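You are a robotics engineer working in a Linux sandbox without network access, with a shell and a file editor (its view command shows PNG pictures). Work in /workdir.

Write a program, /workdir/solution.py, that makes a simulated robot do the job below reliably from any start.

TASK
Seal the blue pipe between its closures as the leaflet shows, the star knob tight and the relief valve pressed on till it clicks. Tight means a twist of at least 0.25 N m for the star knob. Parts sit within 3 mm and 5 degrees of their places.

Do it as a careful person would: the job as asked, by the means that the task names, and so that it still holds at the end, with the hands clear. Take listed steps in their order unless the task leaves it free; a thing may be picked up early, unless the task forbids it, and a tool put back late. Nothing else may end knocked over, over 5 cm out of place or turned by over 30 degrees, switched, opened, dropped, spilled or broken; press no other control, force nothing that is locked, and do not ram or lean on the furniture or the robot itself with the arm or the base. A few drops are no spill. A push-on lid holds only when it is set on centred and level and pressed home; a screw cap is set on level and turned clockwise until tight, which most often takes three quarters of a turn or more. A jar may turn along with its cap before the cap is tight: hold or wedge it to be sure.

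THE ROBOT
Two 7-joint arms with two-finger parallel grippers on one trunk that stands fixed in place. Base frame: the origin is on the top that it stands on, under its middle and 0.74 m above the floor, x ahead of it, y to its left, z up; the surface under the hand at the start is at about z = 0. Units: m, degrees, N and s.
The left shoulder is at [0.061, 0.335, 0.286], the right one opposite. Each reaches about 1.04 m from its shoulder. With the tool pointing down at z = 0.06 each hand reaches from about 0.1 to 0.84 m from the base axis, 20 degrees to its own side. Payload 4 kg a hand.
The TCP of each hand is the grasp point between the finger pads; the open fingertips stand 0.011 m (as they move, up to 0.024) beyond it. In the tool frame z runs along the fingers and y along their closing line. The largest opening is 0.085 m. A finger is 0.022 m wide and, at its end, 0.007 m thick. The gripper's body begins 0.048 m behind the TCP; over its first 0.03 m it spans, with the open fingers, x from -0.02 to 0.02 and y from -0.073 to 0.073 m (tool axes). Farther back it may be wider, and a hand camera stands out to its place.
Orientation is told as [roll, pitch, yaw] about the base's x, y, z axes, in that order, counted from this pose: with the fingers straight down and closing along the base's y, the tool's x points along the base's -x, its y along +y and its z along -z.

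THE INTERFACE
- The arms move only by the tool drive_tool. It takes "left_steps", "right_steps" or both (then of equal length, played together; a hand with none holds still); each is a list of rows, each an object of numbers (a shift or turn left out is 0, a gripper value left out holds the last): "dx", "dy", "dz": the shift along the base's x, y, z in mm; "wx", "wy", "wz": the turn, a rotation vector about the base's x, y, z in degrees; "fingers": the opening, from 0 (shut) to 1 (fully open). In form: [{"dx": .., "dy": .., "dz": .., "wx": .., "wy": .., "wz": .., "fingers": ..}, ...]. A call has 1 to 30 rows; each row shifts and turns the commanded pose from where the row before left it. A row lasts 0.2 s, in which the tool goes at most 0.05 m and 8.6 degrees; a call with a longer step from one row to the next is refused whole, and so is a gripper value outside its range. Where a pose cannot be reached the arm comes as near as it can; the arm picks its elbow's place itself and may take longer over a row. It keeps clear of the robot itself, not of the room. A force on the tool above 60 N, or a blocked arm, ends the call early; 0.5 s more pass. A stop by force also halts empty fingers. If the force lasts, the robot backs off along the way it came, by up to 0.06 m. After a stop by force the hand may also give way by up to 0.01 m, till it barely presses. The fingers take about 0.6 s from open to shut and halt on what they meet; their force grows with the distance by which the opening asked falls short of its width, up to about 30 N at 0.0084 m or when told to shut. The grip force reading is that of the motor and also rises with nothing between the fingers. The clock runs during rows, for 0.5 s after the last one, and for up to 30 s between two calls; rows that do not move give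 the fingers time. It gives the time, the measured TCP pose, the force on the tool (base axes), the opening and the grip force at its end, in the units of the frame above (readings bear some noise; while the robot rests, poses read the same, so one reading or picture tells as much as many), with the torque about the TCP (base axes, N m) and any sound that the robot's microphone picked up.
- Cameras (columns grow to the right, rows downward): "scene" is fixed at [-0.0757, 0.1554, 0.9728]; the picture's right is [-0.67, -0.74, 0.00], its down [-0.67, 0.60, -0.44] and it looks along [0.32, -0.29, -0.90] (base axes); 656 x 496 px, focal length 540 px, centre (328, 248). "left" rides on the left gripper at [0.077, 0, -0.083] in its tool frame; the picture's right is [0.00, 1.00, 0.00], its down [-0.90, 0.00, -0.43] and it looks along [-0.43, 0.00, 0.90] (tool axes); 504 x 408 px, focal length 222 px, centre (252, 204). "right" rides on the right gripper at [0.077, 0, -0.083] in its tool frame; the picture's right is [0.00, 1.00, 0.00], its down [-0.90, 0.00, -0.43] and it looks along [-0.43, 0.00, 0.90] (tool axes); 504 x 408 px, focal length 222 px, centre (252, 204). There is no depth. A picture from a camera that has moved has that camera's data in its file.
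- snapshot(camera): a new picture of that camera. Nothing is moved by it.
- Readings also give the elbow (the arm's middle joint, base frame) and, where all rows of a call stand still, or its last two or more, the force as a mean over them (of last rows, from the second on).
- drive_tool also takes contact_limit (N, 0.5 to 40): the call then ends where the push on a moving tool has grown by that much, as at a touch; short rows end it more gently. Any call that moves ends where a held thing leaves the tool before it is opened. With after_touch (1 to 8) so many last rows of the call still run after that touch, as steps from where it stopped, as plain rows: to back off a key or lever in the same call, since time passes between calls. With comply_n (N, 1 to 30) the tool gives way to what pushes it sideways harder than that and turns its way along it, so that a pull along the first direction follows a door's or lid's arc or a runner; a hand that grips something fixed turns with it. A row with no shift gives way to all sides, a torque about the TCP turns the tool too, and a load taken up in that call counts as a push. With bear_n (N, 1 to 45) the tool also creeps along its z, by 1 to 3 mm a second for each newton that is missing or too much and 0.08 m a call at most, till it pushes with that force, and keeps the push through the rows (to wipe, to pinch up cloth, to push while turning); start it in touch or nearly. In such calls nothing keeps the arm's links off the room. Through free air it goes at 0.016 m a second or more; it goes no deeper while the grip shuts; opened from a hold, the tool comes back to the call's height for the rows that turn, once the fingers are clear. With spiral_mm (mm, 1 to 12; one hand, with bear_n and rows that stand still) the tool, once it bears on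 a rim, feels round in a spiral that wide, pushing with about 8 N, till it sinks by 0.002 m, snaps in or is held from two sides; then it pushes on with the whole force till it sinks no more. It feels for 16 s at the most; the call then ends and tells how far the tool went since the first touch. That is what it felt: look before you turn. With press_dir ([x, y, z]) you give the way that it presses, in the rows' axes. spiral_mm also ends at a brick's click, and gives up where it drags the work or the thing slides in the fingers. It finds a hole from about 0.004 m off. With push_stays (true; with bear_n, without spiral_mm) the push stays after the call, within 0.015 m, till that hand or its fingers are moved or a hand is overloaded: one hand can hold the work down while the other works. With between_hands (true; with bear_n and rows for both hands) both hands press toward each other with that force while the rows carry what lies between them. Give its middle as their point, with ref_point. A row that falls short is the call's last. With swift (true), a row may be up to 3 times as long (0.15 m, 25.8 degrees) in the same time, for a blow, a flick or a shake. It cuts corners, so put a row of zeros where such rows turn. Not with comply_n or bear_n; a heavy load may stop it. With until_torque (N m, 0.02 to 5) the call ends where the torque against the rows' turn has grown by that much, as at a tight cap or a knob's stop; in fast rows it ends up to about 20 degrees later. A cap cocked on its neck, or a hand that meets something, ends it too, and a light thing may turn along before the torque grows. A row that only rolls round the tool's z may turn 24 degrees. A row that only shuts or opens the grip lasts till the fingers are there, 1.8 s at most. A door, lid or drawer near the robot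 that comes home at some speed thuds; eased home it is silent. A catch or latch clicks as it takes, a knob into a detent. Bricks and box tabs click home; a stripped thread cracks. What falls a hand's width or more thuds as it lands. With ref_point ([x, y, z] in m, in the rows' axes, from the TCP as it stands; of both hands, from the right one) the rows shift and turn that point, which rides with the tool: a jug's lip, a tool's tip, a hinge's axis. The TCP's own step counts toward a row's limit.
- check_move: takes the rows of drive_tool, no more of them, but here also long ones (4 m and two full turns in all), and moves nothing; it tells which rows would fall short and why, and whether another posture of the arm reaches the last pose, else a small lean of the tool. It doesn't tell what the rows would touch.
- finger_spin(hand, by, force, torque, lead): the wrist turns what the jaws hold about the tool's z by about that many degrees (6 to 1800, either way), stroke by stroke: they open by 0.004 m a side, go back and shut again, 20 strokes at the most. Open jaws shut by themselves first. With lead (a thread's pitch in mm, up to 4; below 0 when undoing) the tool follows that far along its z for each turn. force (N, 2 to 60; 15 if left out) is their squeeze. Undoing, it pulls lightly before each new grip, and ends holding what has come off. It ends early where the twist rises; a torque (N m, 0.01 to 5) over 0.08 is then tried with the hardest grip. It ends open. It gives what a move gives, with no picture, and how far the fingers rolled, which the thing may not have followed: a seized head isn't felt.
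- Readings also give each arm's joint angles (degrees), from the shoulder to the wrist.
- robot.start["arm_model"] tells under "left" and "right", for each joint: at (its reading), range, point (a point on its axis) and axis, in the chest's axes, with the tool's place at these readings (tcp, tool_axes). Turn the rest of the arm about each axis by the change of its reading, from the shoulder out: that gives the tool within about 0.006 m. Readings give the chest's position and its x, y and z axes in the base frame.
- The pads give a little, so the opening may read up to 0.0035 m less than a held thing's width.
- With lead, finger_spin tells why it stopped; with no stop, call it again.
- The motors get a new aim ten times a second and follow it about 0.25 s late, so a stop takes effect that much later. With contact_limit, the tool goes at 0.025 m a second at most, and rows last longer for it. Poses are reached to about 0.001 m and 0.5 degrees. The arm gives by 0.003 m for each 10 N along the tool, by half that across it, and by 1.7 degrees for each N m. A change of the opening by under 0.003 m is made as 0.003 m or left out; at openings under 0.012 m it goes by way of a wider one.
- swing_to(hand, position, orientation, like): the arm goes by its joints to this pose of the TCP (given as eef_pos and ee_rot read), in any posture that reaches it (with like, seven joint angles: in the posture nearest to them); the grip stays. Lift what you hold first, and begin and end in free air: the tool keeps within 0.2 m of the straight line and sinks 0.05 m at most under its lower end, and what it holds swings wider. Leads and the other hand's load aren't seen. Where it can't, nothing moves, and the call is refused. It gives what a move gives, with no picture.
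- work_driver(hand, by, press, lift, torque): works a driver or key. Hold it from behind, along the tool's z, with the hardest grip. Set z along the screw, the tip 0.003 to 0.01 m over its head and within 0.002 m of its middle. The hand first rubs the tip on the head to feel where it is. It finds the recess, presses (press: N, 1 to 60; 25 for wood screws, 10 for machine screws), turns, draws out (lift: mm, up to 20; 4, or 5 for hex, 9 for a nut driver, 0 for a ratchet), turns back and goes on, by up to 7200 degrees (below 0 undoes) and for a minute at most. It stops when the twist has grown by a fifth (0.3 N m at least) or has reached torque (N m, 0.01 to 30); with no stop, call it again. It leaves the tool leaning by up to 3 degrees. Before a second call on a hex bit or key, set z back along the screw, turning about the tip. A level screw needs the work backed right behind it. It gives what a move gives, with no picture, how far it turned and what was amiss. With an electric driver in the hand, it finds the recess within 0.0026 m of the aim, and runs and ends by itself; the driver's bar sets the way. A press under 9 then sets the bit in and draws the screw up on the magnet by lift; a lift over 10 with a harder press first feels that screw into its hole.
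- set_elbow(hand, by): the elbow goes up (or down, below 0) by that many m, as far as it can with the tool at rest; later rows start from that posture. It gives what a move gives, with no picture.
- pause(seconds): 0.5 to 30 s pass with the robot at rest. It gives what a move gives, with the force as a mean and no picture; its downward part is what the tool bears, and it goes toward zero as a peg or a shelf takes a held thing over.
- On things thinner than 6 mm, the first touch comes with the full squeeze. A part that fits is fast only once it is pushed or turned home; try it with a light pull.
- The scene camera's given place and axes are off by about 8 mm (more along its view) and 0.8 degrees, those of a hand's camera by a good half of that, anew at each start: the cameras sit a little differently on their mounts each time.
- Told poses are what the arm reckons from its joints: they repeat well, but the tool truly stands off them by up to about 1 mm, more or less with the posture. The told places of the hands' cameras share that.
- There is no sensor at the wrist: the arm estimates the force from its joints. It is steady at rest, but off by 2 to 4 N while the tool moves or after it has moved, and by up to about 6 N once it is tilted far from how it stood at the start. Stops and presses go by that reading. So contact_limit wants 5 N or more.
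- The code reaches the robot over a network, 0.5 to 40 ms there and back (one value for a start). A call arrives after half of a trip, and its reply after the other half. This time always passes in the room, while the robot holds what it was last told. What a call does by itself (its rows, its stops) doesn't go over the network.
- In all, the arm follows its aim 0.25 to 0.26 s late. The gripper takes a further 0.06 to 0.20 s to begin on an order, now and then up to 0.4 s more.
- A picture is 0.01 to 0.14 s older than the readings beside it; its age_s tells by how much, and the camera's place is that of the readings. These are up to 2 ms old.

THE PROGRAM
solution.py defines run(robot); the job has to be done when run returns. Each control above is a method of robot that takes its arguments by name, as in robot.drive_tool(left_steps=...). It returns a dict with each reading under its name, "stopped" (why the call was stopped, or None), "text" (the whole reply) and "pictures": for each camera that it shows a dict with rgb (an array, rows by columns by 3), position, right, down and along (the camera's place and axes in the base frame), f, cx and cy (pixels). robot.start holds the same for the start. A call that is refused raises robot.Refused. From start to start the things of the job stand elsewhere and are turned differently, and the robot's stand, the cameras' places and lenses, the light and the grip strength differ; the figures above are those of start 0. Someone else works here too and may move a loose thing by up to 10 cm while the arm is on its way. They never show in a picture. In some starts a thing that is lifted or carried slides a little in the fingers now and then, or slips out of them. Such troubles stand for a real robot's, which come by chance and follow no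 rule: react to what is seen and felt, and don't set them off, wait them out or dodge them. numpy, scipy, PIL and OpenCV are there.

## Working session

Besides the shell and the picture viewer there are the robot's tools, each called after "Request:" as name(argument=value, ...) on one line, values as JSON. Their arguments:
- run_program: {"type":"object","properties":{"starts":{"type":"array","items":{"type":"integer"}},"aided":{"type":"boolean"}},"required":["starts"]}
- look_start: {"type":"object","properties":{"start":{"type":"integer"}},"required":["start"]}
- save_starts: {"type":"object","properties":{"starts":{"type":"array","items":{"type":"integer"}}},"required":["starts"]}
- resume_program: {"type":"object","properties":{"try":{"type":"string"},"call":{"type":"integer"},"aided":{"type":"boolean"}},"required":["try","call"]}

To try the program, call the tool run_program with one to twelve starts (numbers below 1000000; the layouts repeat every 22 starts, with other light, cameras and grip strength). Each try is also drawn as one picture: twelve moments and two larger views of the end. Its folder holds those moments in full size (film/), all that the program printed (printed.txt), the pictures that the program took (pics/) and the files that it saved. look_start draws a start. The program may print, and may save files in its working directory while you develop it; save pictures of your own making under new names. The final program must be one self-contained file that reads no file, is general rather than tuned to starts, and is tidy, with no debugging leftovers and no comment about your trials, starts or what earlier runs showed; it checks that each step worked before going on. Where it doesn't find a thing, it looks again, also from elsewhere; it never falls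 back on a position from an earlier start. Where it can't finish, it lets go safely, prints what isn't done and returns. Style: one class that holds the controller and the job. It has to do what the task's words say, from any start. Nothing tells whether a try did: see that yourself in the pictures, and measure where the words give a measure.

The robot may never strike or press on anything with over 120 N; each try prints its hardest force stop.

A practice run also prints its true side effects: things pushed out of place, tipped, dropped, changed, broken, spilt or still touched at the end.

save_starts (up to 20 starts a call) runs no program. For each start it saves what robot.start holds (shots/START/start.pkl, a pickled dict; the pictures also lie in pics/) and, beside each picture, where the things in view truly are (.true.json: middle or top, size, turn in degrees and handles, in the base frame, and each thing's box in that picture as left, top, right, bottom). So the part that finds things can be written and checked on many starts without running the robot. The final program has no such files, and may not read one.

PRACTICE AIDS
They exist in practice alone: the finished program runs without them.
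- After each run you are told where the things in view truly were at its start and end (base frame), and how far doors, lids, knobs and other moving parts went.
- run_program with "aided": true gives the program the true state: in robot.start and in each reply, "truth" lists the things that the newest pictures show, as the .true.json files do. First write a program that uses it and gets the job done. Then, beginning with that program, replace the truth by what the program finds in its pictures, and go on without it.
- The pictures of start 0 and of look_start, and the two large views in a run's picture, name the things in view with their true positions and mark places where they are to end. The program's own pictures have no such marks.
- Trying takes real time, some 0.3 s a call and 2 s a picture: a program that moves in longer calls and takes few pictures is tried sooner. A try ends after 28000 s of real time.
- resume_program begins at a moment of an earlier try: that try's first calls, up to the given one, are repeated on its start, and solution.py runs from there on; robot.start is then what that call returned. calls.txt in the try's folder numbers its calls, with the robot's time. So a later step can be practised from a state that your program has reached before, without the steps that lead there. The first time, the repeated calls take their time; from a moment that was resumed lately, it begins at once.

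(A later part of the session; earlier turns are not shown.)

View /workdir/pics/m1.png

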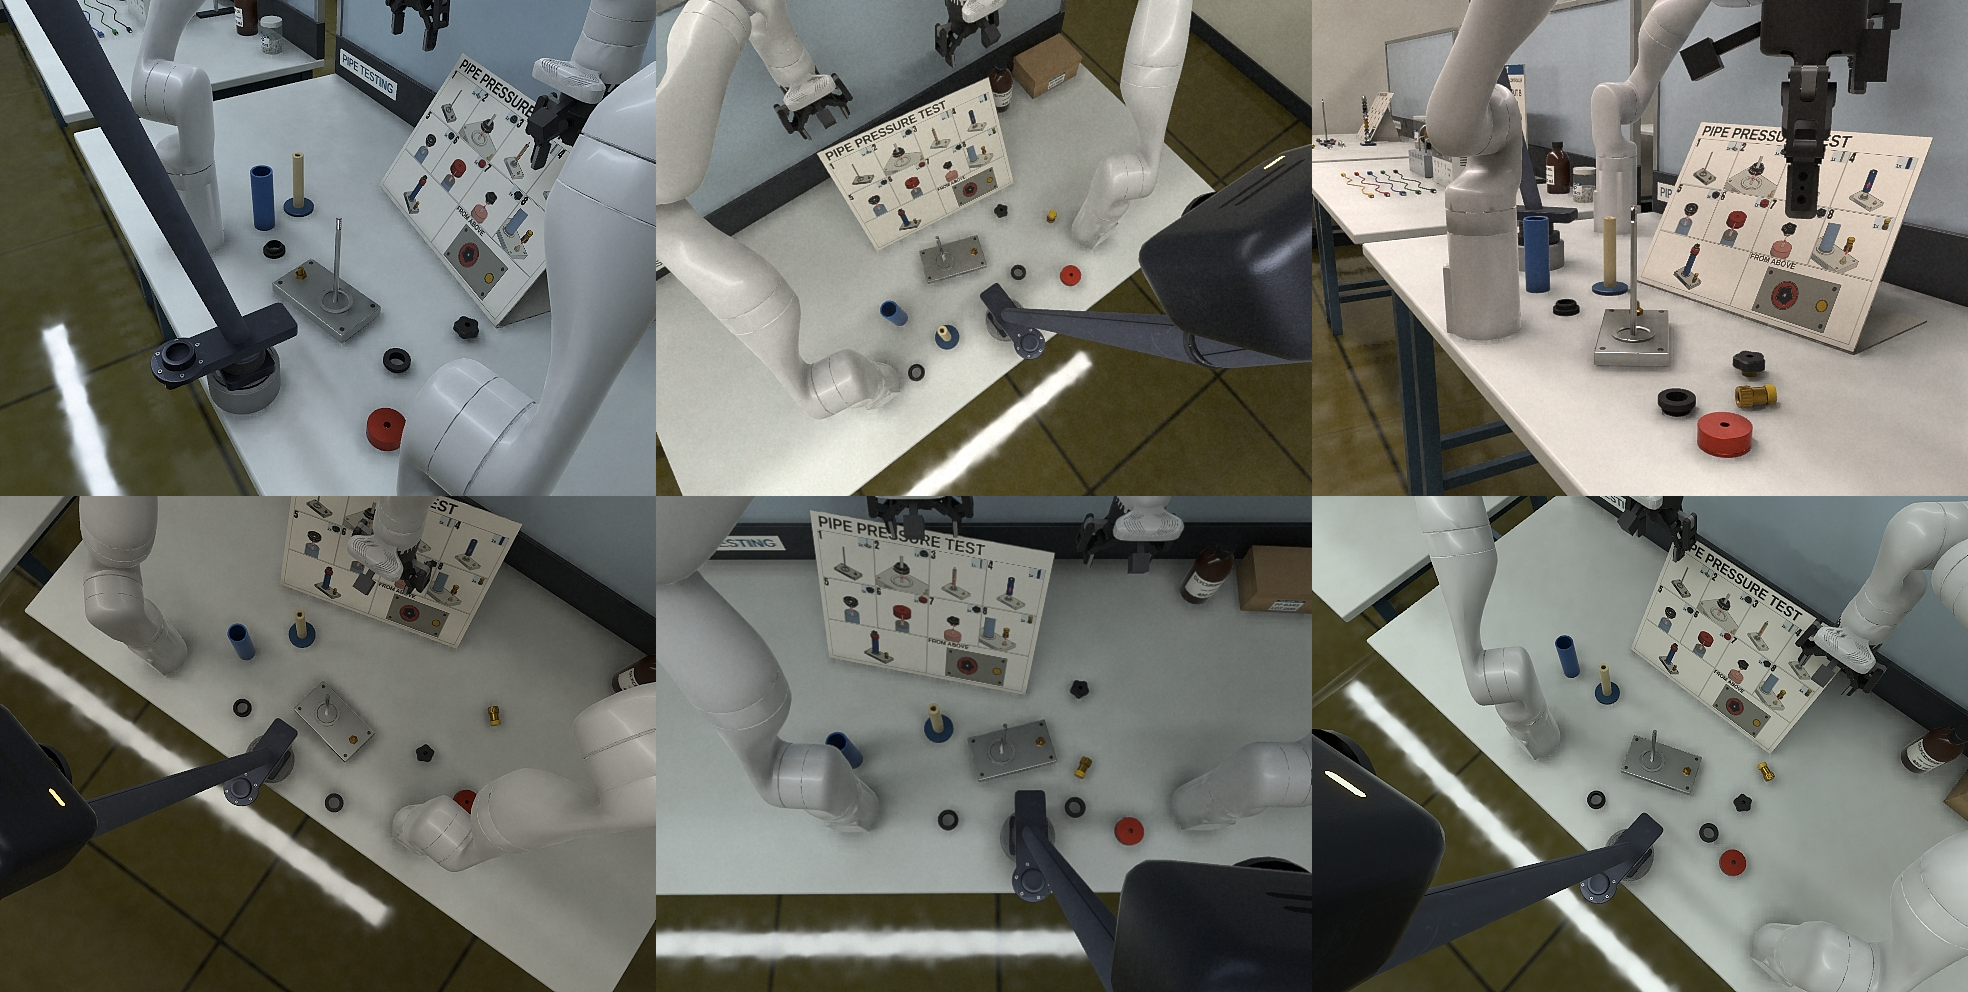

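Request:
save_starts(starts=[20,21,22,23,24,25,26,27,28,29,30,31,32,33,34,35,36,37,38,41])

```text
shots/20: start.pkl, pics/000_scene.true.json, pics/000_right.true.json, pics/000_left.true.json
shots/21: start.pkl, 
shots/22: start.pkl, 
shots/23: start.pkl, pics/000_scene.true.json, pics/000_right.true.json, pics/000_left.true.json
shots/24: start.pkl, pics/000_scene.true.json, pics/000_right.true.json, pics/000_left.true.json
shots/25: start.pkl, pics/000_scene.true.json, pics/000_right.true.json, pics/000_left.true.json
shots/26: start.pkl, pics/000_scene.true.json, pics/000_right.true.json, pics/000_left.true.json
shots/27: start.pkl, pics/000_scene.true.json, pics/000_right.true.json, pics/000_left.true.json
shots/28: start.pkl, pics/000_scene.true.json, pics/000_right.true.json, pics/000_left.true.json
shots/29: start.pkl, pics/000_scene.true.json, pics/000_right.true.json, pics/000_left.true.json
shots/30: start.pkl, pics/000_scene.true.json, pics/000_right.true.json, pics/000_left.true.json
shots/31: start.pkl, pics/000_scene.true.json, pics/000_right.true.json, pics/000_left.true.json
shots/32: start.pkl, pics/000_scene.true.json, pics/000_right.true.json, pics/000_left.true.json
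shots/33: start.pkl, pics/000_scene.true.json, pics/000_right.true.json, pics/000_left.true.json
shots/34: start.pkl, pics/000_scene.true.json, pics/000_right.true.json, pics/000_left.true.json
shots/35: start.pkl, pics/000_scene.true.json, pics/000_right.true.json, pics/000_left.true.json
shots/36: start.pkl, 
shots/37: start.pkl, 
shots/38: start.pkl, pics/000_scene.true.json, pics/000_right.true.json, pics/000_left.true.json
shots/41: start.pkl, 
```

```bash
cd /workdir; python3 -c "
from PIL import Image
for n,L in enumerate([[7,8,9,10,11,12],[13,14,15,16,17,18]]):
  W=Image.new('RGB',(656*3,496*2))
  for i,s in enumerate(L):
    W.paste(Image.open(f'/workdir/shots/{s}/pics/000_scene.png'),((i%3)*656,(i//3)*496))
  W.save(f'/workdir/pics/m{n+2}.png')
"
```

```text
(no output)
```

View /workdir/pics/m2.png

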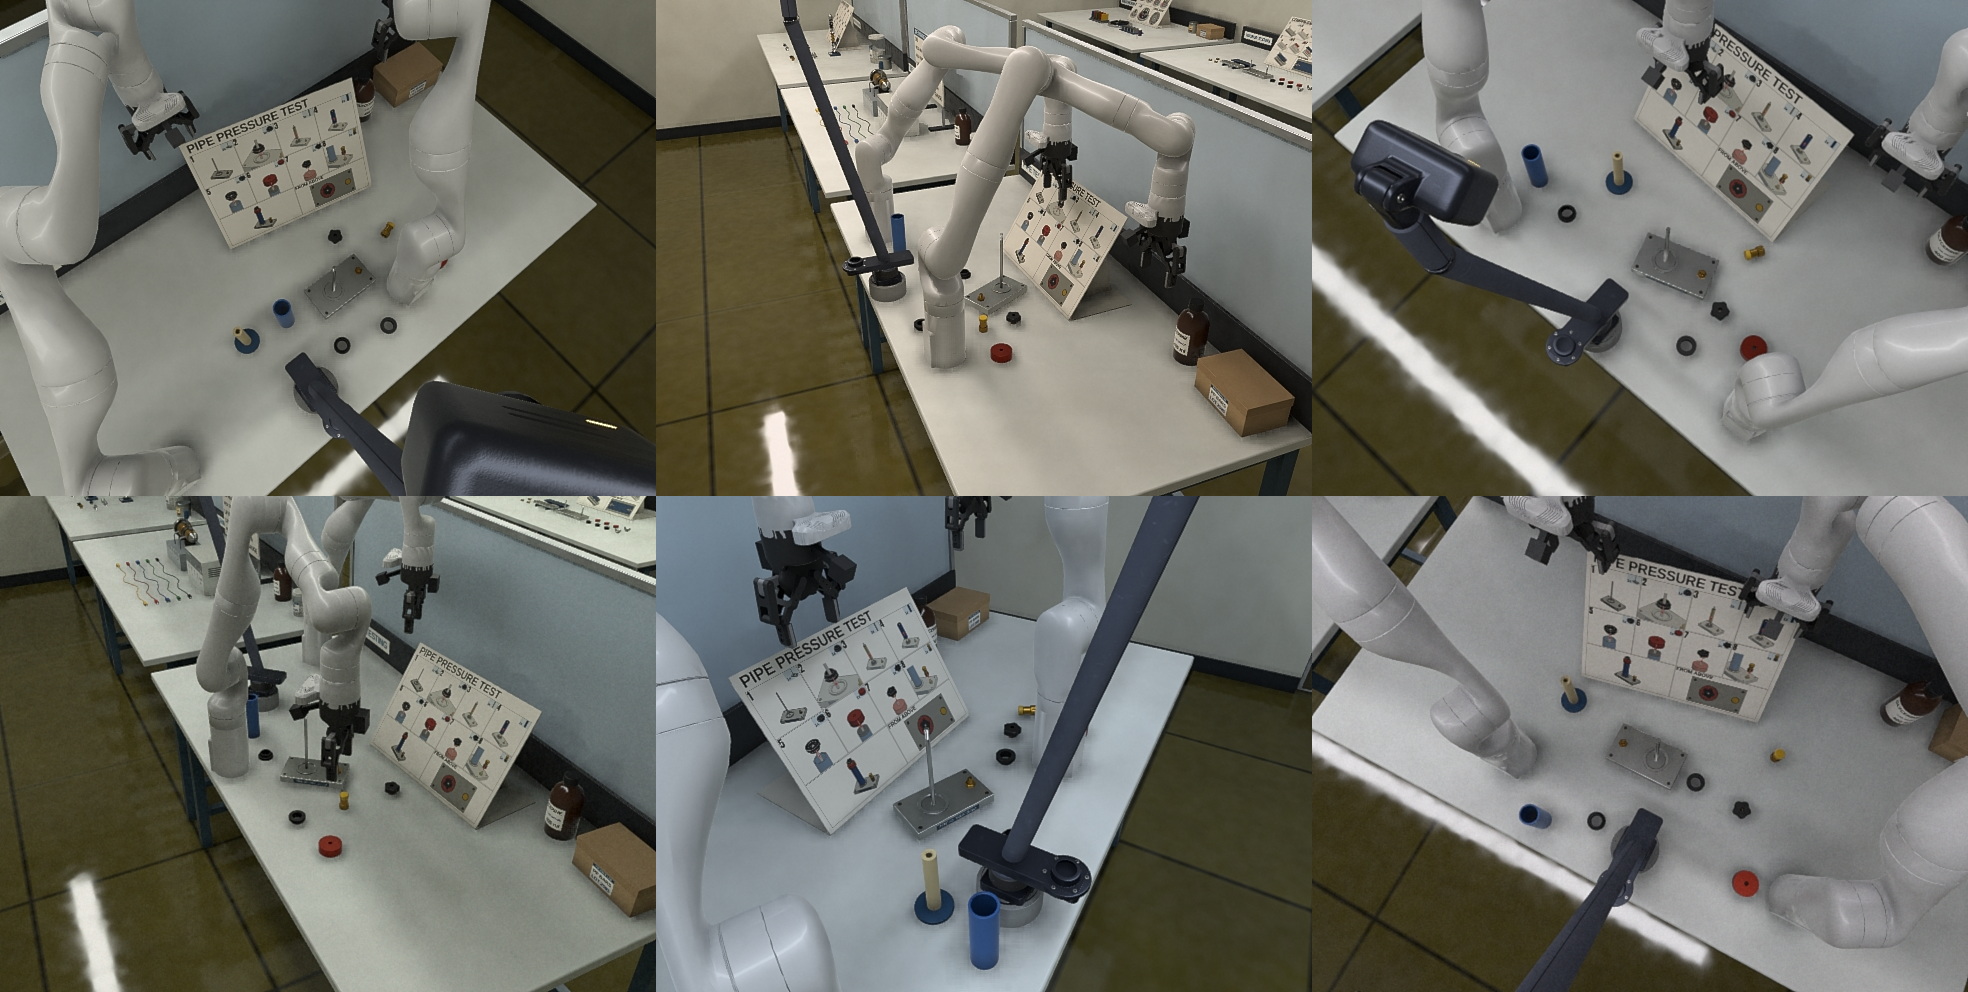

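View /workdir/pics/m3.png

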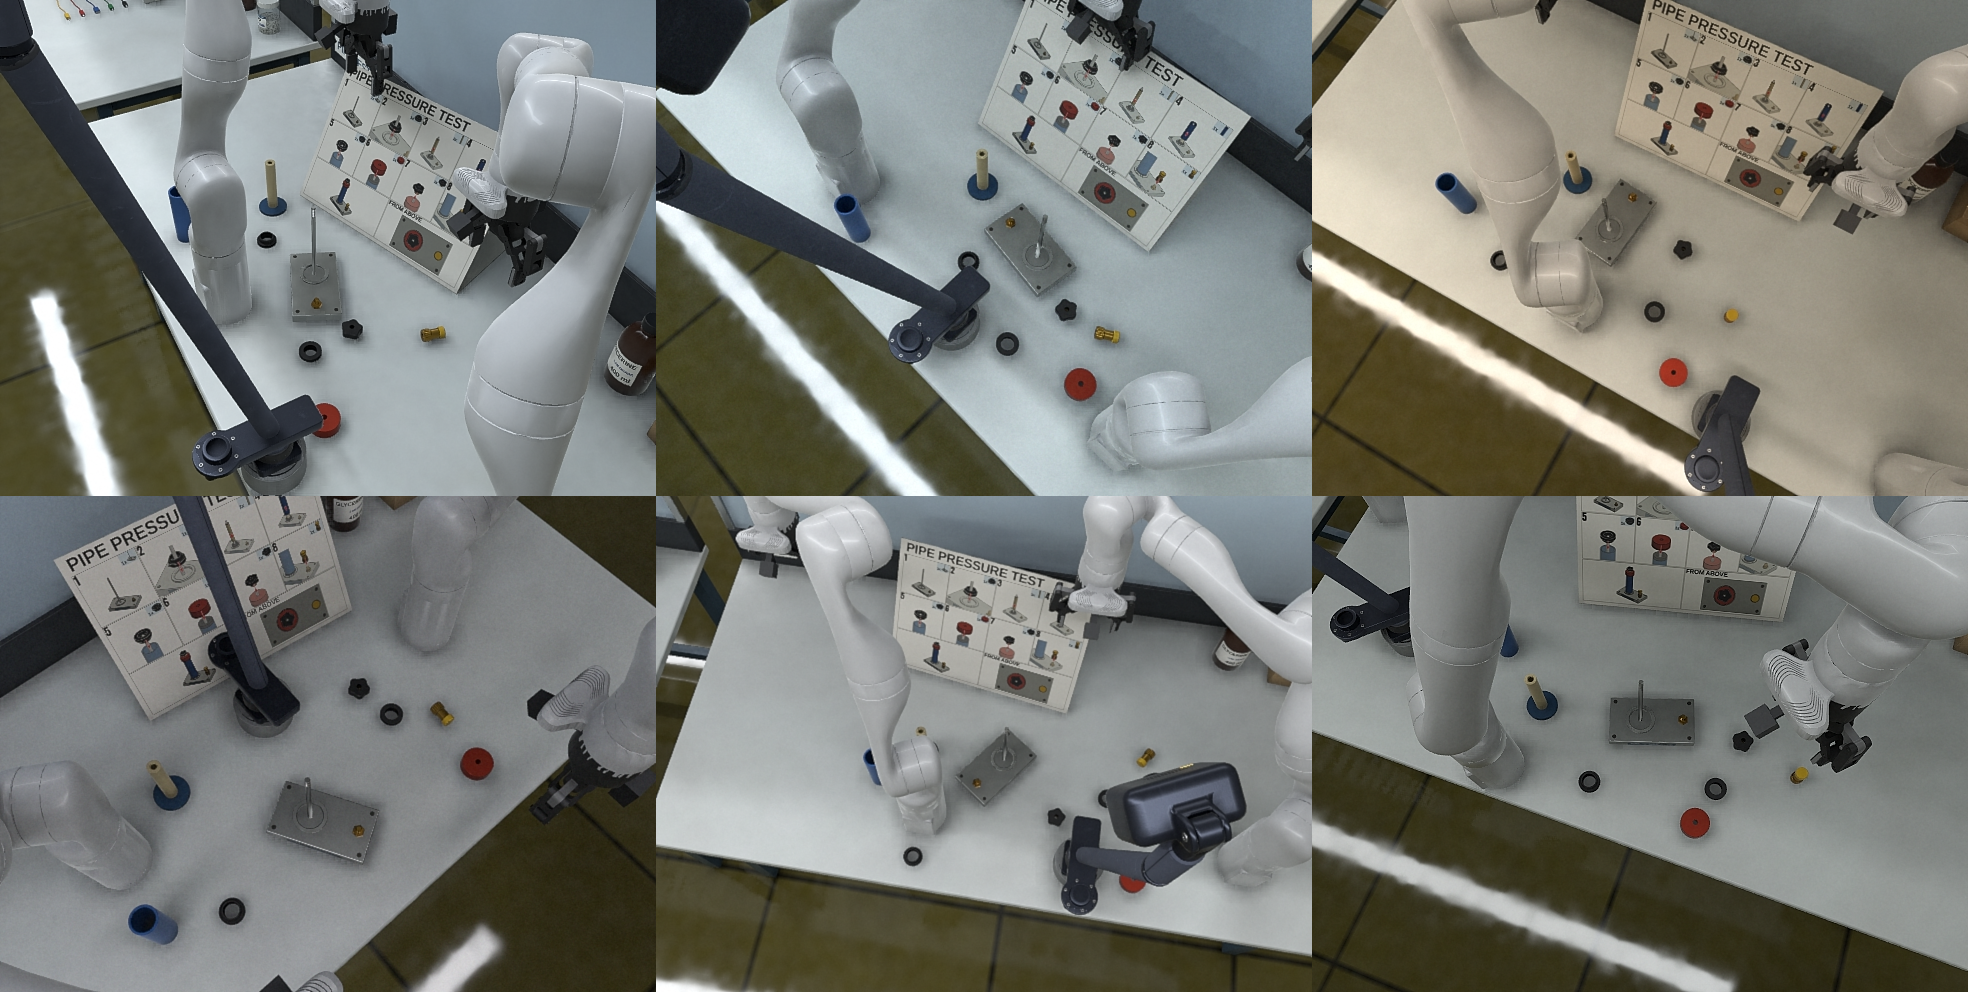

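```bash
cd /workdir; mkdir -p dev; cat > dev/truth.py <<'E'
import json,pickle
def truth(s):
    seen={}
    for c in ['scene','left','right']:
        try: d=json.load(open(f'/workdir/shots/{s}/pics/000_{c}.true.json'))
        except: continue
        for t in d['things']:
            seen[(t['name'],tuple(t['centre']))]=t
    return list(seen.values())
def start(s): return pickle.load(open(f'/workdir/shots/{s}/start.pkl','rb'))
E
cd dev; python3 -c "
from truth import *
ab={'bottom closure':'base','pipe seal':'seal','filler core':'core','test pipe':'pipe','top closure':'top','star knob':'knob','relief valve':'valve','leaflet':'leaf','reagent bottle':'bot','retain box':'box'}
for s in list(range(22))+[23,24,25,38]:
    st=start(s)
    print(s,'L',st['left_eef_pos'],'R',st['right_eef_pos'],'cam',[round(x,2) for x in st['pictures']['scene']['position']],round(st['pictures']['scene']['f']),round(st['pictures']['left']['f']),st['arm_model']['left']['point'][0],st['arm_model']['right']['point'][0])
    if s>=13: print('    ',' '.join('%s(%.2f,%.2f,y%d,t%d)'%(ab[t['name']],t['centre'][0],t['centre'][1],t['yaw'],t['tilt']) for t in sorted(truth(s),key=lambda t:t['name']) if t['name'] in ab))
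"
```

```text
0 L [0.4402, 0.1332, 0.2516] R [0.478, -0.2589, 0.3138] cam [np.float64(-0.08), np.float64(0.16), np.float64(0.97)] 540 222 [0.06, 0.33, -0.1283] [0.06, -0.33, -0.1283]
1 L [0.5036, 0.3259, 0.301] R [0.4515, -0.0858, 0.2504] cam [np.float64(-0.17), np.float64(-0.47), np.float64(0.67)] 564 222 [0.06, 0.33, -0.1283] [0.06, -0.33, -0.1283]
2 L [0.5357, 0.0907, 0.2858] R [0.4828, -0.2493, 0.3239] cam [np.float64(-0.1), np.float64(0.13), np.float64(0.99)] 391 222 [0.06, 0.33, -0.1283] [0.06, -0.33, -0.1283]
3 L [0.5431, -0.0188, 0.3284] R [0.4744, -0.6084, 0.2519] cam [np.float64(0.47), np.float64(-1.14), np.float64(0.33)] 681 222 [0.06, 0.33, -0.1283] [0.06, -0.33, -0.1283]
4 L [0.376, -0.006, 0.2501] R [0.4054, -0.5382, 0.3251] cam [np.float64(-0.03), np.float64(-0.16), np.float64(1.13)] 516 222 [0.06, 0.33, -0.1283] [0.06, -0.33, -0.1283]
5 L [0.4271, 0.1689, 0.3403] R [0.4373, -0.143, 0.2525] cam [np.float64(-0.1), np.float64(0.08), np.float64(0.98)] 504 222 [0.06, 0.33, -0.1283] [0.06, -0.33, -0.1283]
6 L [0.4414, 0.3171, 0.3015] R [0.4545, -0.0716, 0.2446] cam [np.float64(-0.06), np.float64(-0.08), np.float64(0.92)] 436 222 [0.06, 0.33, -0.1283] [0.06, -0.33, -0.1283]
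7 L [0.5402, -0.0582, 0.309] R [0.4391, -0.5854, 0.3198] cam [np.float64(-0.08), np.float64(0.03), np.float64(1.03)] 424 222 [0.06, 0.33, -0.1283] [0.06, -0.33, -0.1283]
8 L [0.4517, -0.0863, 0.2669] R [0.4842, -0.5246, 0.2466] cam [np.float64(-0.31), np.float64(-1.58), np.float64(0.99)] 681 222 [0.06, 0.33, -0.1283] [0.06, -0.33, -0.1283]
9 L [0.3633, 0.0978, 0.3487] R [0.4648, -0.2802, 0.3256] cam [np.float64(-0.21), np.float64(-0.29), np.float64(1.34)] 681 222 [0.06, 0.33, -0.1283] [0.06, -0.33, -0.1283]
10 L [0.4533, -0.0778, 0.3549] R [0.4307, -0.5833, 0.2647] cam [np.float64(0.75), np.float64(-1.61), np.float64(1.01)] 681 222 [0.06, 0.33, -0.1283] [0.06, -0.33, -0.1283]
11 L [0.3692, -0.0714, 0.3338] R [0.3525, -0.5185, 0.3419] cam [np.float64(-0.2), np.float64(0.45), np.float64(0.69)] 529 222 [0.06, 0.33, -0.1283] [0.06, -0.33, -0.1283]
12 L [0.3622, 0.2838, 0.3543] R [0.4577, -0.0452, 0.2603] cam [np.float64(-0.02), np.float64(-0.03), np.float64(0.96)] 443 222 [0.06, 0.33, -0.1283] [0.06, -0.33, -0.1283]
13 L [0.4201, 0.4652, 0.3067] R [0.3761, 0.01, 0.2588] cam [np.float64(-0.18), np.float64(-0.48), np.float64(0.96)] 681 222 [0.06, 0.33, -0.1283] [0.06, -0.33, -0.1283]
     base(0.22,0.29,y-115,t0) core(0.25,0.54,y-103,t0) leaf(0.48,0.38,y-72,t0) seal(0.20,0.45,y-101,t0) seal(0.14,0.15,y-104,t180) bot(0.59,-0.14,y-105,t0) valve(0.35,0.09,y-16,t90) knob(0.23,0.16,y-97,t0) pipe(0.06,0.54,y-96,t0) top(0.10,0.03,y-78,t0)
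14 L [0.4498, 0.0961, 0.2529] R [0.4618, -0.2874, 0.3061] cam [np.float64(-0.15), np.float64(-0.24), np.float64(1.0)] 591 222 [0.06, 0.33, -0.1283] [0.06, -0.33, -0.1283]
     
15 L [0.4237, 0.6217, 0.272] R [0.3762, 0.0143, 0.2489] cam [np.float64(-0.02), np.float64(0.16), np.float64(1.0)] 519 222 [0.06, 0.33, -0.1283] [0.06, -0.33, -0.1283]
     
16 L [0.4333, 0.1539, 0.2504] R [0.4806, -0.2537, 0.3011] cam [np.float64(0.43), np.float64(-0.23), np.float64(0.96)] 613 222 [0.06, 0.33, -0.1283] [0.06, -0.33, -0.1283]
     base(0.22,-0.05,y31,t0) core(0.02,-0.21,y123,t0) seal(0.23,-0.25,y-4,t0) seal(0.15,0.16,y65,t180) valve(0.20,0.23,y-4,t90) knob(0.08,0.15,y107,t0) pipe(0.19,-0.34,y-103,t0) top(0.31,0.20,y60,t0)
17 L [0.4255, 0.6376, 0.2882] R [0.3711, 0.0652, 0.3257] cam [np.float64(-0.31), np.float64(0.16), np.float64(1.39)] 681 222 [0.06, 0.33, -0.1283] [0.06, -0.33, -0.1283]
     base(0.18,0.20,y144,t0) core(0.19,0.35,y-72,t0) leaf(0.46,0.26,y-99,t0) seal(-0.04,0.34,y-122,t0) seal(0.15,-0.05,y-91,t180) valve(0.26,-0.12,y146,t90) knob(0.09,0.06,y-80,t0) pipe(0.12,0.44,y-61,t0) top(-0.01,-0.11,y-83,t0)
18 L [0.4522, -0.0817, 0.3147] R [0.4539, -0.5652, 0.3429] cam [np.float64(0.18), np.float64(-0.68), np.float64(0.95)] 519 222 [0.06, 0.33, -0.1283] [0.06, -0.33, -0.1283]
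     base(0.35,-0.38,y-26,t0) core(0.18,-0.25,y-19,t0) leaf(0.56,-0.10,y-31,t0) seal(0.20,-0.43,y130,t0) seal(0.40,-0.54,y-35,t180) valve(0.55,-0.59,y-37,t0) knob(0.49,-0.48,y-166,t0) pipe(0.16,-0.11,y-67,t0) top(0.34,-0.58,y124,t0)
19 L [0.4644, 0.5591, 0.2499] R [0.3708, 0.0646, 0.2495] cam [np.float64(-0.2), np.float64(0.42), np.float64(0.98)] 548 222 [0.06, 0.33, -0.1283] [0.06, -0.33, -0.1283]
     
20 L [0.5419, -0.0371, 0.3198] R [0.4826, -0.5771, 0.2591] cam [np.float64(-1.19), np.float64(-1.49), np.float64(1.35)] 681 222 [0.06, 0.33, -0.1283] [0.06, -0.33, -0.1283]
     base(0.15,-0.20,y19,t0) core(0.28,0.05,y-91,t0) leaf(0.46,-0.07,y-98,t0) seal(0.21,-0.06,y-16,t0) seal(0.02,-0.21,y-100,t180) bot(0.54,-0.59,y-105,t0) valve(0.25,-0.47,y-46,t90) box(0.54,-0.77,y-93,t0) knob(0.15,-0.33,y-89,t0) pipe(0.13,0.15,y-61,t0) top(0.08,-0.44,y-120,t0)
21 L [0.3746, 0.2663, 0.3487] R [0.4407, -0.1334, 0.2574] cam [np.float64(-0.08), np.float64(0.18), np.float64(0.94)] 504 222 [0.06, 0.33, -0.1283] [0.06, -0.33, -0.1283]
     
23 L [0.4953, 0.3848, 0.3329] R [0.453, -0.0775, 0.2643] cam [np.float64(-0.24), np.float64(-0.23), np.float64(0.85)] 534 222 [0.06, 0.33, -0.1283] [0.06, -0.33, -0.1283]
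     base(0.18,0.08,y104,t0) core(0.27,0.33,y-75,t0) leaf(0.51,0.09,y-99,t0) seal(0.17,0.23,y-52,t0) seal(0.20,-0.08,y-112,t180) bot(0.59,-0.34,y-105,t0) valve(0.25,-0.16,y29,t90) knob(0.33,-0.09,y-75,t0) pipe(0.18,0.31,y-52,t0) top(0.13,-0.16,y-18,t0)
24 L [0.4332, 0.1533, 0.2772] R [0.4887, -0.2376, 0.2996] cam [np.float64(-0.05), np.float64(0.26), np.float64(0.99)] 449 222 [0.06, 0.33, -0.1283] [0.06, -0.33, -0.1283]
     base(0.21,0.01,y-110,t0) core(0.05,0.14,y-82,t0) leaf(0.42,-0.06,y-97,t0) seal(0.03,0.24,y88,t0) seal(0.08,-0.10,y-110,t180) bot(0.54,-0.39,y-105,t0) valve(0.15,-0.27,y-102,t0) box(0.54,-0.57,y-93,t0) knob(0.24,-0.17,y-91,t0) pipe(0.16,0.21,y48,t0) top(-0.01,-0.20,y-102,t0)
25 L [0.5433, -0.0031, 0.3052] R [0.4483, -0.6167, 0.3182] cam [np.float64(0.64), np.float64(-1.09), np.float64(0.34)] 681 222 [0.06, 0.33, -0.1283] [0.06, -0.33, -0.1283]
     base(0.27,-0.33,y102,t0) core(0.17,-0.12,y-59,t0) leaf(0.43,-0.10,y-35,t0) seal(0.14,-0.24,y-107,t0) seal(0.36,-0.50,y-64,t180) valve(0.44,-0.47,y23,t90) knob(0.43,-0.39,y-25,t0) pipe(0.06,-0.14,y-29,t0) top(0.42,-0.56,y-21,t0)
38 L [0.4259, 0.173, 0.3471] R [0.419, -0.1901, 0.3292] cam [np.float64(0.4), np.float64(0.01), np.float64(0.98)] 578 222 [0.06, 0.33, -0.1283] [0.06, -0.33, -0.1283]
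     base(0.22,-0.05,y31,t0) core(0.02,-0.21,y123,t0) seal(0.23,-0.25,y-4,t0) seal(0.15,0.16,y65,t180) valve(0.20,0.23,y-4,t90) knob(0.08,0.15,y107,t0) pipe(0.19,-0.34,y-103,t0) top(0.31,0.20,y60,t0)
```

```bash
cd /workdir; cat > dev/lib0.py <<'E'
import numpy as np, cv2
from scipy.spatial.transform import Rotation as Rot
R0=np.diag([-1.,1.,-1.])
def rotm(rpy): return Rot.from_euler('xyz',rpy,degrees=True).as_matrix()@R0
class Bot:
    def __init__(s,robot):
        s.r=robot; s.last=robot.start
    def pos(s,h): return np.array(s.last[h+'_eef_pos'])
    def rot(s,h): return rotm(s.last[h+'_ee_rot'])
    def rows(s,h,p,R,f=None,step=0.04,turn=8.0):
        d=np.asarray(p,float)-s.pos(h); w=np.degrees(Rot.from_matrix(R@s.rot(h).T).as_rotvec())
        n=int(max(1,np.ceil(np.linalg.norm(d)/step),np.ceil(np.linalg.norm(w)/turn)))
        row=dict(zip(['dx','dy','dz','wx','wy','wz'],[float(x) for x in list(d*1000/n)+list(w/n)]))
        if f is not None: row['fingers']=f
        return [dict(row) for _ in range(n)]
    def drive(s,h,rows,**k):
        for i in range(0,len(rows),30):
            s.last=s.r.drive_tool(**{h+'_steps':rows[i:i+30]},**k)
            if s.last['stopped']: print('STOPPED',s.last['stopped']); break
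        return s.last
    def go(s,h,p,R=None,f=None,step=0.04,turn=8.0,**k):
        if R is None: R=s.rot(h)
        r=s.drive(h,s.rows(h,p,R,f,step,turn),**k)
        print('go',h,np.round(p,4),'->',r[h+'_eef_pos'],r[h+'_ee_rot'],'F',r[h+'_contact_force'],'w',r[h+'_grip_width'],'t',r['time_s'])
        return r
    def snap(s,c):
        r=s.r.snapshot(camera=c); return r['pictures'][c]
E
cat dev/lib0.py > solution.py; cat >> solution.py <<'E'
def run(robot):
    b=Bot(robot)
    r=b.go('right',[0.40,-0.25,0.33]); print(r['text']); print(list(r.keys()), list(r['pictures'].keys()))
    R=rotm([0,-28,0])
    n=np.array([-0.81,0,0.59]); up=np.array([0.59,0,0.81]); c=np.array([0.471,0.124,0.133])
    b.go('left',[0.35,0.25,0.35],R)
    for v in (0.06,0.0,-0.08):
        for u in (0.15,0.05,-0.05,-0.15):
            cam=c+up*v+np.array([0,u,0])+n*0.175
            b.go('left',cam-R@np.array([0.077,0,-0.083]),R)
            p=b.snap('left')
    r=robot.snapshot(camera='scene'); print(r['text']); print(list(r.keys()))
E
```

```text
(no output)
```

Request:
run_program(starts=[6], aided=true)

```text
start 6: the program ran to its end; ended at 22 s after 27 calls; force stops 0; side effects: none; picture: runs/004_start6/film.png
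truly, at the start (base frame, m): bottom closure middle [0.193, 0.079, 0.094], turned -68.0 degrees; pipe seal middle [0.04, 0.133, 0.008], turned 25.0 degrees; filler core middle [0.246, 0.294, 0.065], turned -119.0 degrees; test pipe middle [0.233, 0.401, 0.06], turned 28.0 degrees; pipe seal middle [0.145, -0.093, 0.008], turned -112.0 degrees; top closure middle [0.13, -0.168, 0.01], turned -104.0 degrees; star knob middle [0.242, -0.108, 0.012], turned -99.0 degrees; relief valve middle [0.335, -0.104, 0.011], turned 68.0 degrees; leaflet middle [0.471, 0.124, 0.133], turned -89.0 degrees; reagent bottle middle [0.59, -0.34, 0.078], turned -105.0 degrees; core peg middle [0.246, 0.294, 0.016], turned -119.0 degrees
truly, at the end (base frame, m): bottom closure middle [0.193, 0.079, 0.094], turned -68.0 degrees; pipe seal middle [0.04, 0.133, 0.008], turned 25.0 degrees; filler core middle [0.246, 0.294, 0.065], turned -119.0 degrees; test pipe middle [0.233, 0.401, 0.06], turned 28.0 degrees; pipe seal middle [0.145, -0.093, 0.008], turned -112.0 degrees; top closure middle [0.13, -0.168, 0.01], turned -104.0 degrees; star knob middle [0.242, -0.108, 0.012], turned -99.0 degrees; relief valve middle [0.335, -0.104, 0.011], turned 68.0 degrees; leaflet middle [0.471, 0.124, 0.133], turned -89.0 degrees; reagent bottle middle [0.59, -0.34, 0.078], turned -105.0 degrees; core peg middle [0.246, 0.294, 0.016], turned -119.0 degrees; retain box middle [0.59, -0.52, 0.038], turned -93.0 degrees
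, -90.9, 93.7, 38.2, 87.6, 137.4]
left_elbow: [0.2141, 0.534, 0.6201]
right_eef_pos: [0.4001, -0.25, 0.3301]
right_ee_rot: [0.0, -0.1, 0.0]
right_contact_force: [-0.3, 2.7, -0.4]
right_wrist_torque: [-0.39, -0.05, 0.03]
right_grip_width: 0.0851
right_grip_force: 0.1
right_joint angles: [-6.2, 6.6, -21.7, 95.7, 2.5, 78.0, 164.1]
right_elbow: [0.1052, -0.3413, 0.7039]
right joints allow a turn about the tool's z of: [340.0, -10.0]
chest position: [0.0, 0.0001, 0.2856]
chest axes: [[1.0, -0.0001, 0.0], [0.0001, 1.0, 0.0], [0.0, 0.0, 1.0]]
['stopped', 'text', 'time_s', 'left_eef_pos', 'left_ee_rot', 'left_contact_force', 'left_wrist_torque', 'left_grip_width', 'left_grip_force', 'left_joint angles', 'left_elbow', 'right_eef_pos', 'right_ee_rot', 'right_contact_force', 'right_wrist_torque', 'right_grip_width', 'right_grip_force', 'right_joint angles', 'right_elbow', "right joints allow a turn about the tool's z of", 'chest position', 'chest axes', 'truth', 'pictures'] []
go left [0.35 0.25 0.35] -> [0.349, 0.2502, 0.3501] [0.1, -28.3, 0.0] F [1.4, 0.3, 0.6] w 0.0851 t 3.3
go left [0.4716 0.274  0.2477] -> [0.4718, 0.2737, 0.2478] [0.1, -27.9, -0.1] F [-1.0, -1.6, -0.1] w 0.0851 t 5.0
go left [0.4716 0.174  0.2477] -> [0.4719, 0.1741, 0.2479] [0.2, -27.8, -0.1] F [-0.7, -0.9, 1.8] w 0.0851 t 6.3
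go left [0.4716 0.074  0.2477] -> [0.4716, 0.0737, 0.247] [-0.2, -28.0, 0.1] F [0.8, 1.6, 0.0] w 0.0851 t 7.4
go left [ 0.4716 -0.026   0.2477] -> [0.4714, -0.0258, 0.2476] [-0.2, -28.0, 0.1] F [-0.2, -0.1, 2.1] w 0.0851 t 8.6
go left [0.4362 0.274  0.1991] -> [0.4355, 0.2754, 0.1994] [-0.5, -28.1, 0.0] F [2.6, -2.2, 1.1] w 0.0851 t 10.8
go left [0.4362 0.174  0.1991] -> [0.4364, 0.173, 0.1988] [0.5, -28.1, 0.3] F [1.6, 0.7, -0.2] w 0.0851 t 11.9
go left [0.4362 0.074  0.1991] -> [0.4365, 0.0737, 0.1989] [-0.1, -27.6, 0.0] F [0.4, 0.1, 2.4] w 0.0851 t 13.3
go left [ 0.4362 -0.026   0.1991] -> [0.4363, -0.0257, 0.1992] [0.3, -27.9, -0.1] F [0.8, -0.5, 0.5] w 0.0851 t 14.4
go left [0.389  0.274  0.1343] -> [0.3922, 0.2644, 0.1375] [0.0, -27.7, -0.2] F [0.3, 0.0, -0.1] w 0.0851 t 18.0
go left [0.389  0.174  0.1343] -> [0.3891, 0.1739, 0.1344] [-0.2, -28.2, 0.1] F [1.6, 2.0, -0.2] w 0.0851 t 19.2
go left [0.389  0.074  0.1343] -> [0.3891, 0.0747, 0.1345] [0.1, -27.8, 0.0] F [1.9, 0.0, 0.7] w 0.0851 t 20.4
go left [ 0.389  -0.026   0.1343] -> [0.3883, -0.0262, 0.134] [0.2, -28.1, -0.2] F [1.0, -0.2, 2.7] w 0.0851 t 21.7
taken
['stopped', 'text', 'taken', 'truth', 'pictures']
```

```bash
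cd /workdir; ls runs/004_start6 runs/004_start6/*/; head -c 1500 runs/004_start6/printed.txt; python3 -c "
from PIL import Image
import glob
fs=sorted(glob.glob('runs/004_start6/pics/*left.png'));print(fs)
fs=fs[-12:]
W=Image.new('RGB',(504*4,408*3))
for i,f in enumerate(fs):
    W.paste(Image.open(f).rotate(180),((i%4)*504,(i//4)*408))
W.save('pics/leaf.png')
"
```

```text
runs/004_start6:
calls.txt
film
film.png
pics
printed.txt
solution.py

runs/004_start6/film/:
00_0s.png
01_0s.png
02_6s.png
03_6s.png
04_12s.png
05_12s.png
06_18s.png
07_18s.png
08_22s.png
09_22s.png
10_22s.png
11_22s.png

runs/004_start6/pics/:
000_left.json
000_left.png
000_right.json
000_right.png
000_scene.json
000_scene.png
004_left.json
004_left.png
007_left.json
007_left.png
009_left.json
009_left.png
011_left.json
011_left.png
013_left.json
013_left.png
016_left.json
016_left.png
018_left.json
018_left.png
020_left.json
020_left.png
023_left.json
023_left.png
025_left.json
025_left.png
027_left.json
027_left.png
029_left.json
029_left.png
030_scene.json
030_scene.png
go right [ 0.4  -0.25  0.33] -> [0.4001, -0.25, 0.3301] [0.0, -0.1, 0.0] F [-0.3, 2.7, -0.4] w 0.0851 t 1.9
time_s: 1.9
left_eef_pos: [0.4414, 0.317, 0.3015]
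left_ee_rot: [0.0, 0.0, 0.0]
left_contact_force: [0.3, 0.3, 0.0]
left_wrist_torque: [-0.01, 0.02, -0.04]
left_grip_width: 0.0851
left_grip_force: 0.1
left_joint angles: [-50.4, 38.2, -90.9, 93.7, 38.2, 87.6, 137.4]
left_elbow: [0.2141, 0.534, 0.6201]
right_eef_pos: [0.4001, -0.25, 0.3301]
right_ee_rot: [0.0, -0.1, 0.0]
right_contact_force: [-0.3, 2.7, -0.4]
right_wrist_torque: [-0.39, -0.05, 0.03]
right_grip_width: 0.0851
right_grip_force: 0.1
right_joint angles: [-6.2, 6.6, -21.7, 95.7, 2.5, 78.0, 164.1]
right_elbow: [0.1052, -0.3413, 0.7039]
right joints allow a turn about the tool's z of: [340.0, -10.0]
chest position: [0.0, 0.0001, 0.2856]
chest axes: [[1.0, -0.0001, 0.0], [0.0001, 1.0, 0.0], [0.0, 0.0, 1.0]]
['stopped', 'text', 'time_s', 'left_eef_pos', 'left_ee_rot', 'left_contact_force', 'left_wrist_torque', 'left_grip_width', 'left_grip_force', 'left_joint angles', 'left_elbow', 'right_eef_pos', 'right_ee_rot', 'right_contact_force', 'right_wrist_torque', 'right_grip_width', 'right_grip_force', 'right_joint angles', 'right_elbow', "right joints allow a turn about the tool's z of", 'chest position', 'chest axes', 'truth', 'pictures'] []
go left [0.35 0.25 0.35] -> [0.349, 0.2502, 0.3501] [0.1, -28.3, 0.0] F [1.4, 0.3, 0.6] w 0.0851 t 3.3
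go left [0.4716 0.274  0.2477] -> [0.4718, 0.2737, 0.2478] [0.1, -27.9, -0.1]['runs/004_start6/pics/000_left.png', 'runs/004_start6/pics/004_left.png', 'runs/004_start6/pics/007_left.png', 'runs/004_start6/pics/009_left.png', 'runs/004_start6/pics/011_left.png', 'runs/004_start6/pics/013_left.png', 'runs/004_start6/pics/016_left.png', 'runs/004_start6/pics/018_left.png', 'runs/004_start6/pics/020_left.png', 'runs/004_start6/pics/023_left.png', 'runs/004_start6/pics/025_left.png', 'runs/004_start6/pics/027_left.png', 'runs/004_start6/pics/029_left.png']
```

View /workdir/pics/leaf.png

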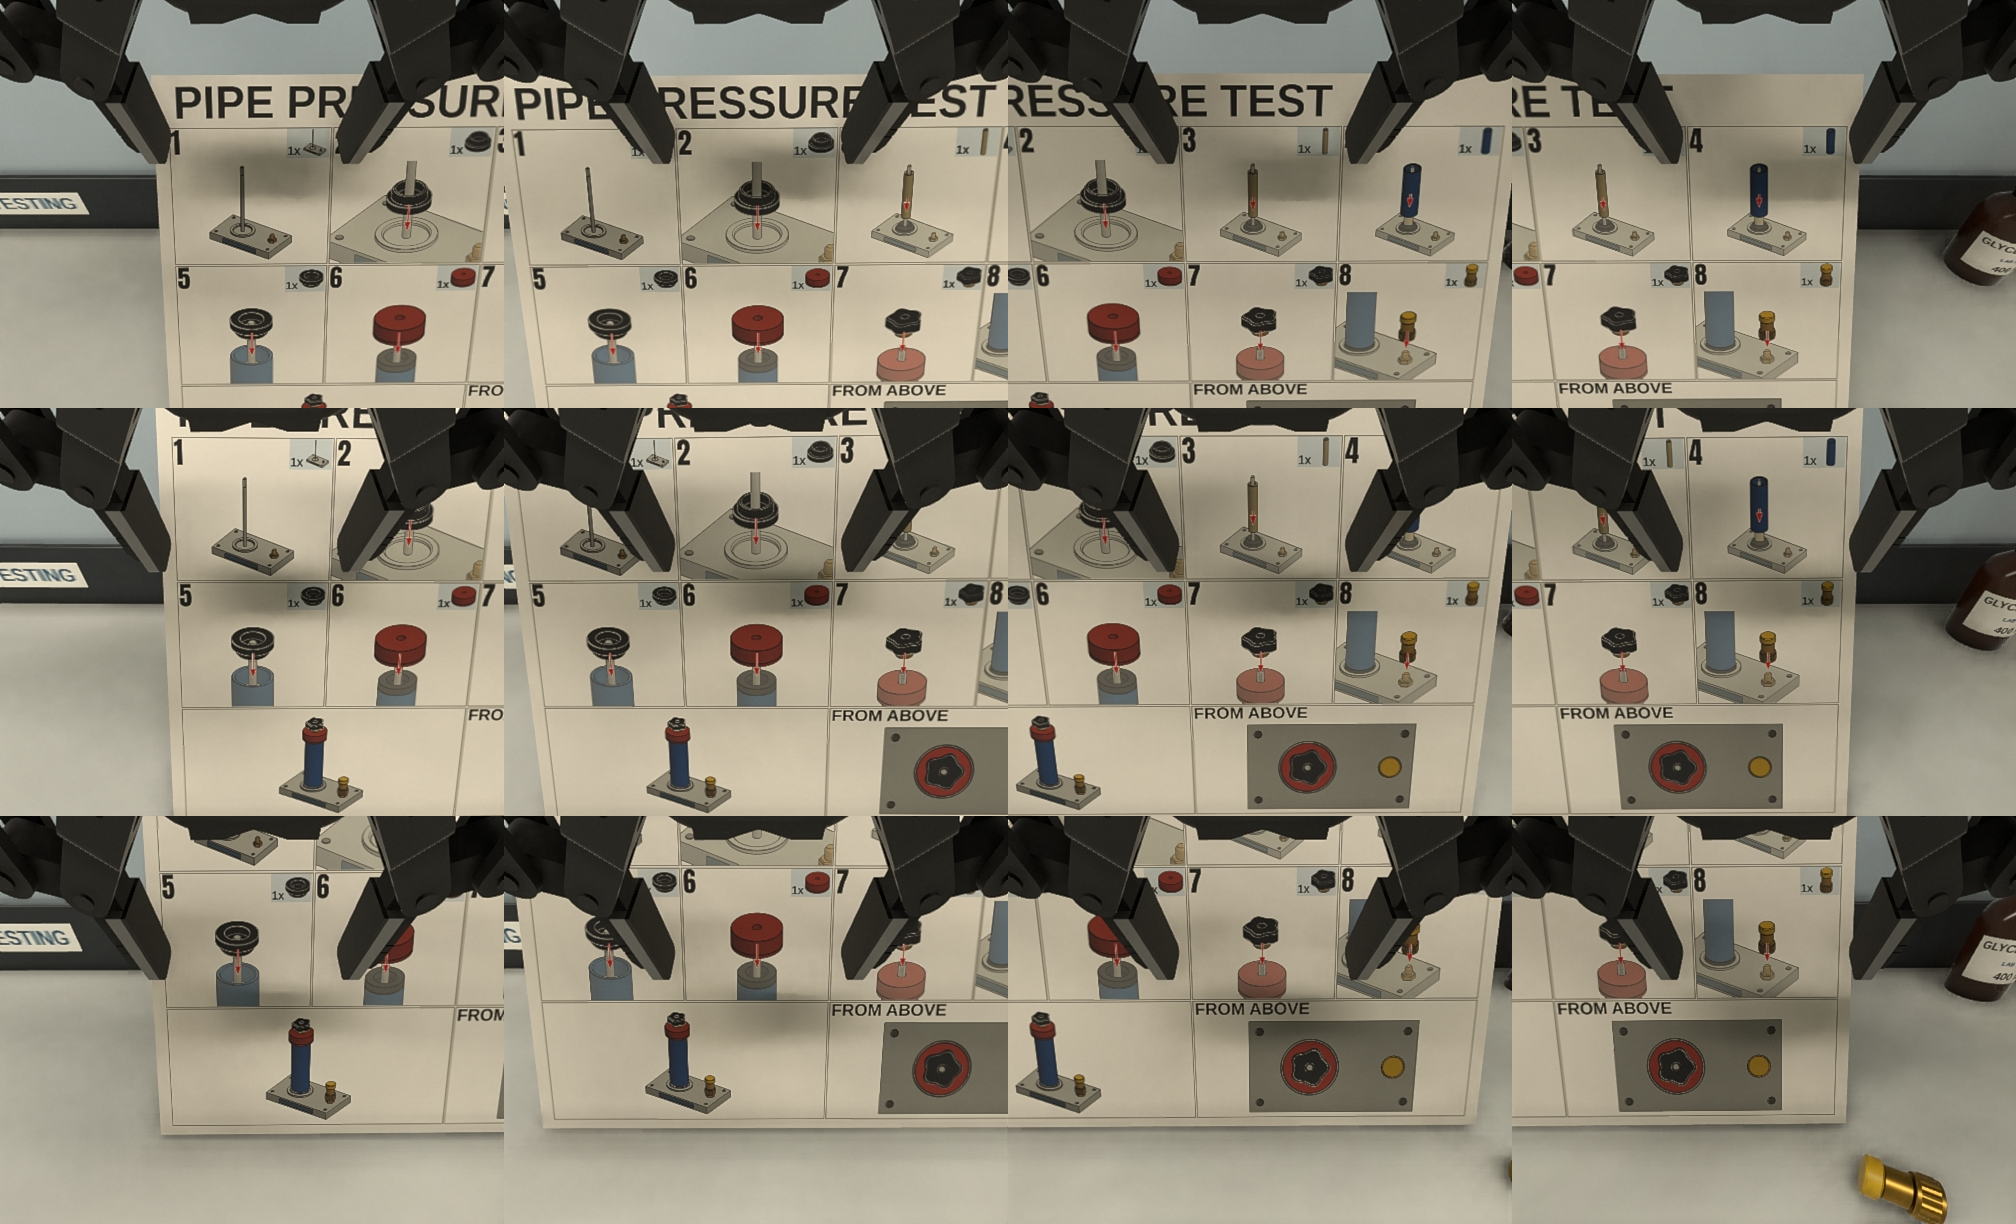

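View /workdir/runs/004_start6/film.png

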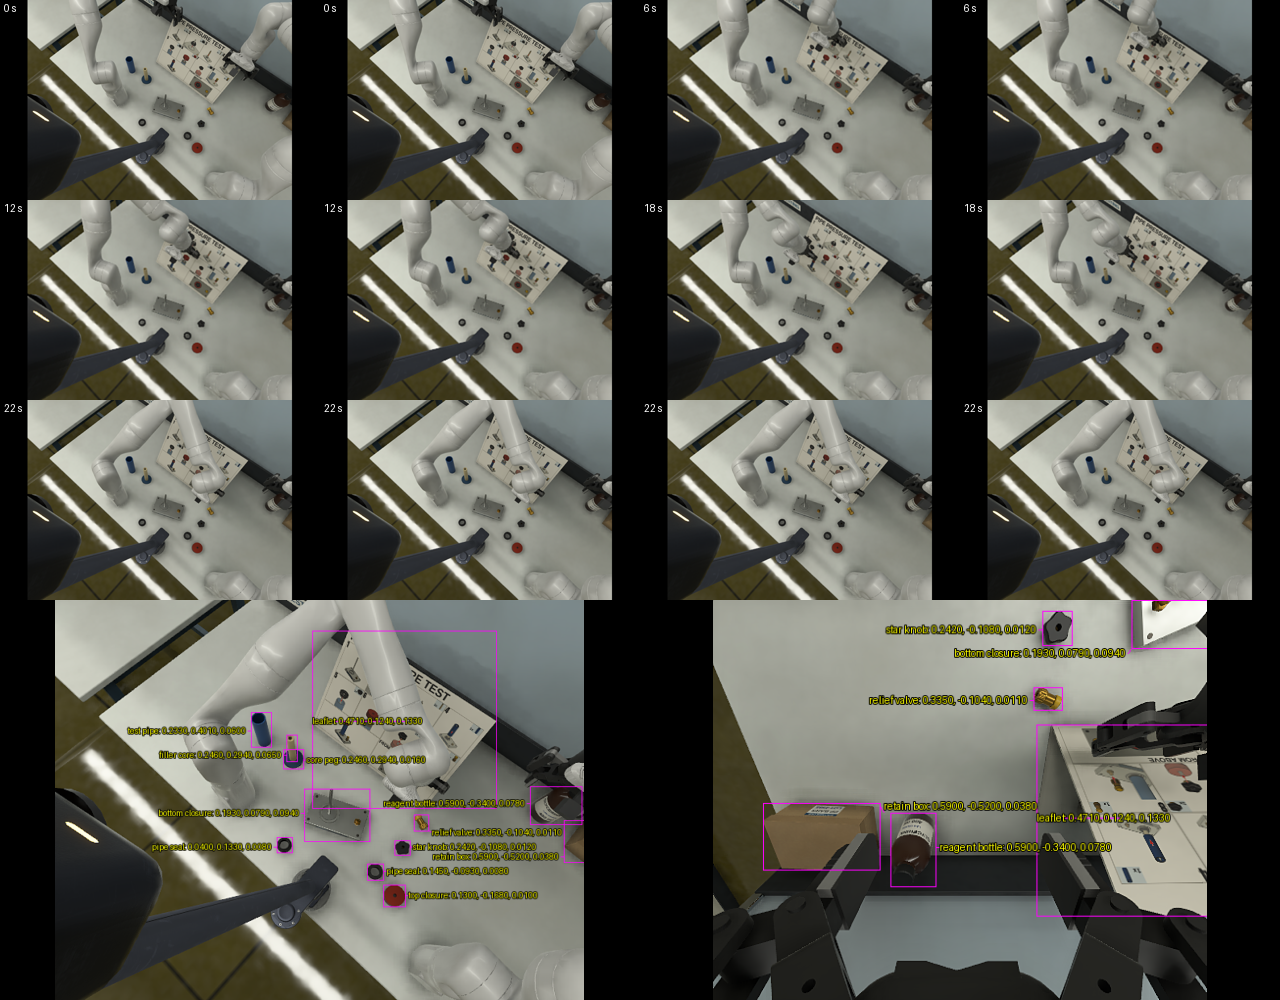

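```bash
cd /workdir; cat runs/004_start6/calls.txt | head -8; python3 -c "
from PIL import Image
print(Image.open('runs/004_start6/film/04_12s.png').size)
im=Image.open('shots/3/pics/000_scene.png').crop((330,0,656,240)).resize((978,720),Image.LANCZOS)
im2=Image.open('shots/25/pics/000_scene.png').crop((230,0,656,300)).resize((1022,720),Image.LANCZOS)
W=Image.new('RGB',(2000,720));W.paste(im,(0,0));W.paste(im2,(978,0));W.save('pics/t.png')"
```

```text
1 1.9 s drive_tool
2 3.3 s drive_tool
3 5.0 s drive_tool
4 5.0 s snapshot
5 6.3 s drive_tool
6 6.3 s snapshot
7 7.4 s drive_tool
8 7.5 s snapshot
(640, 400)
```

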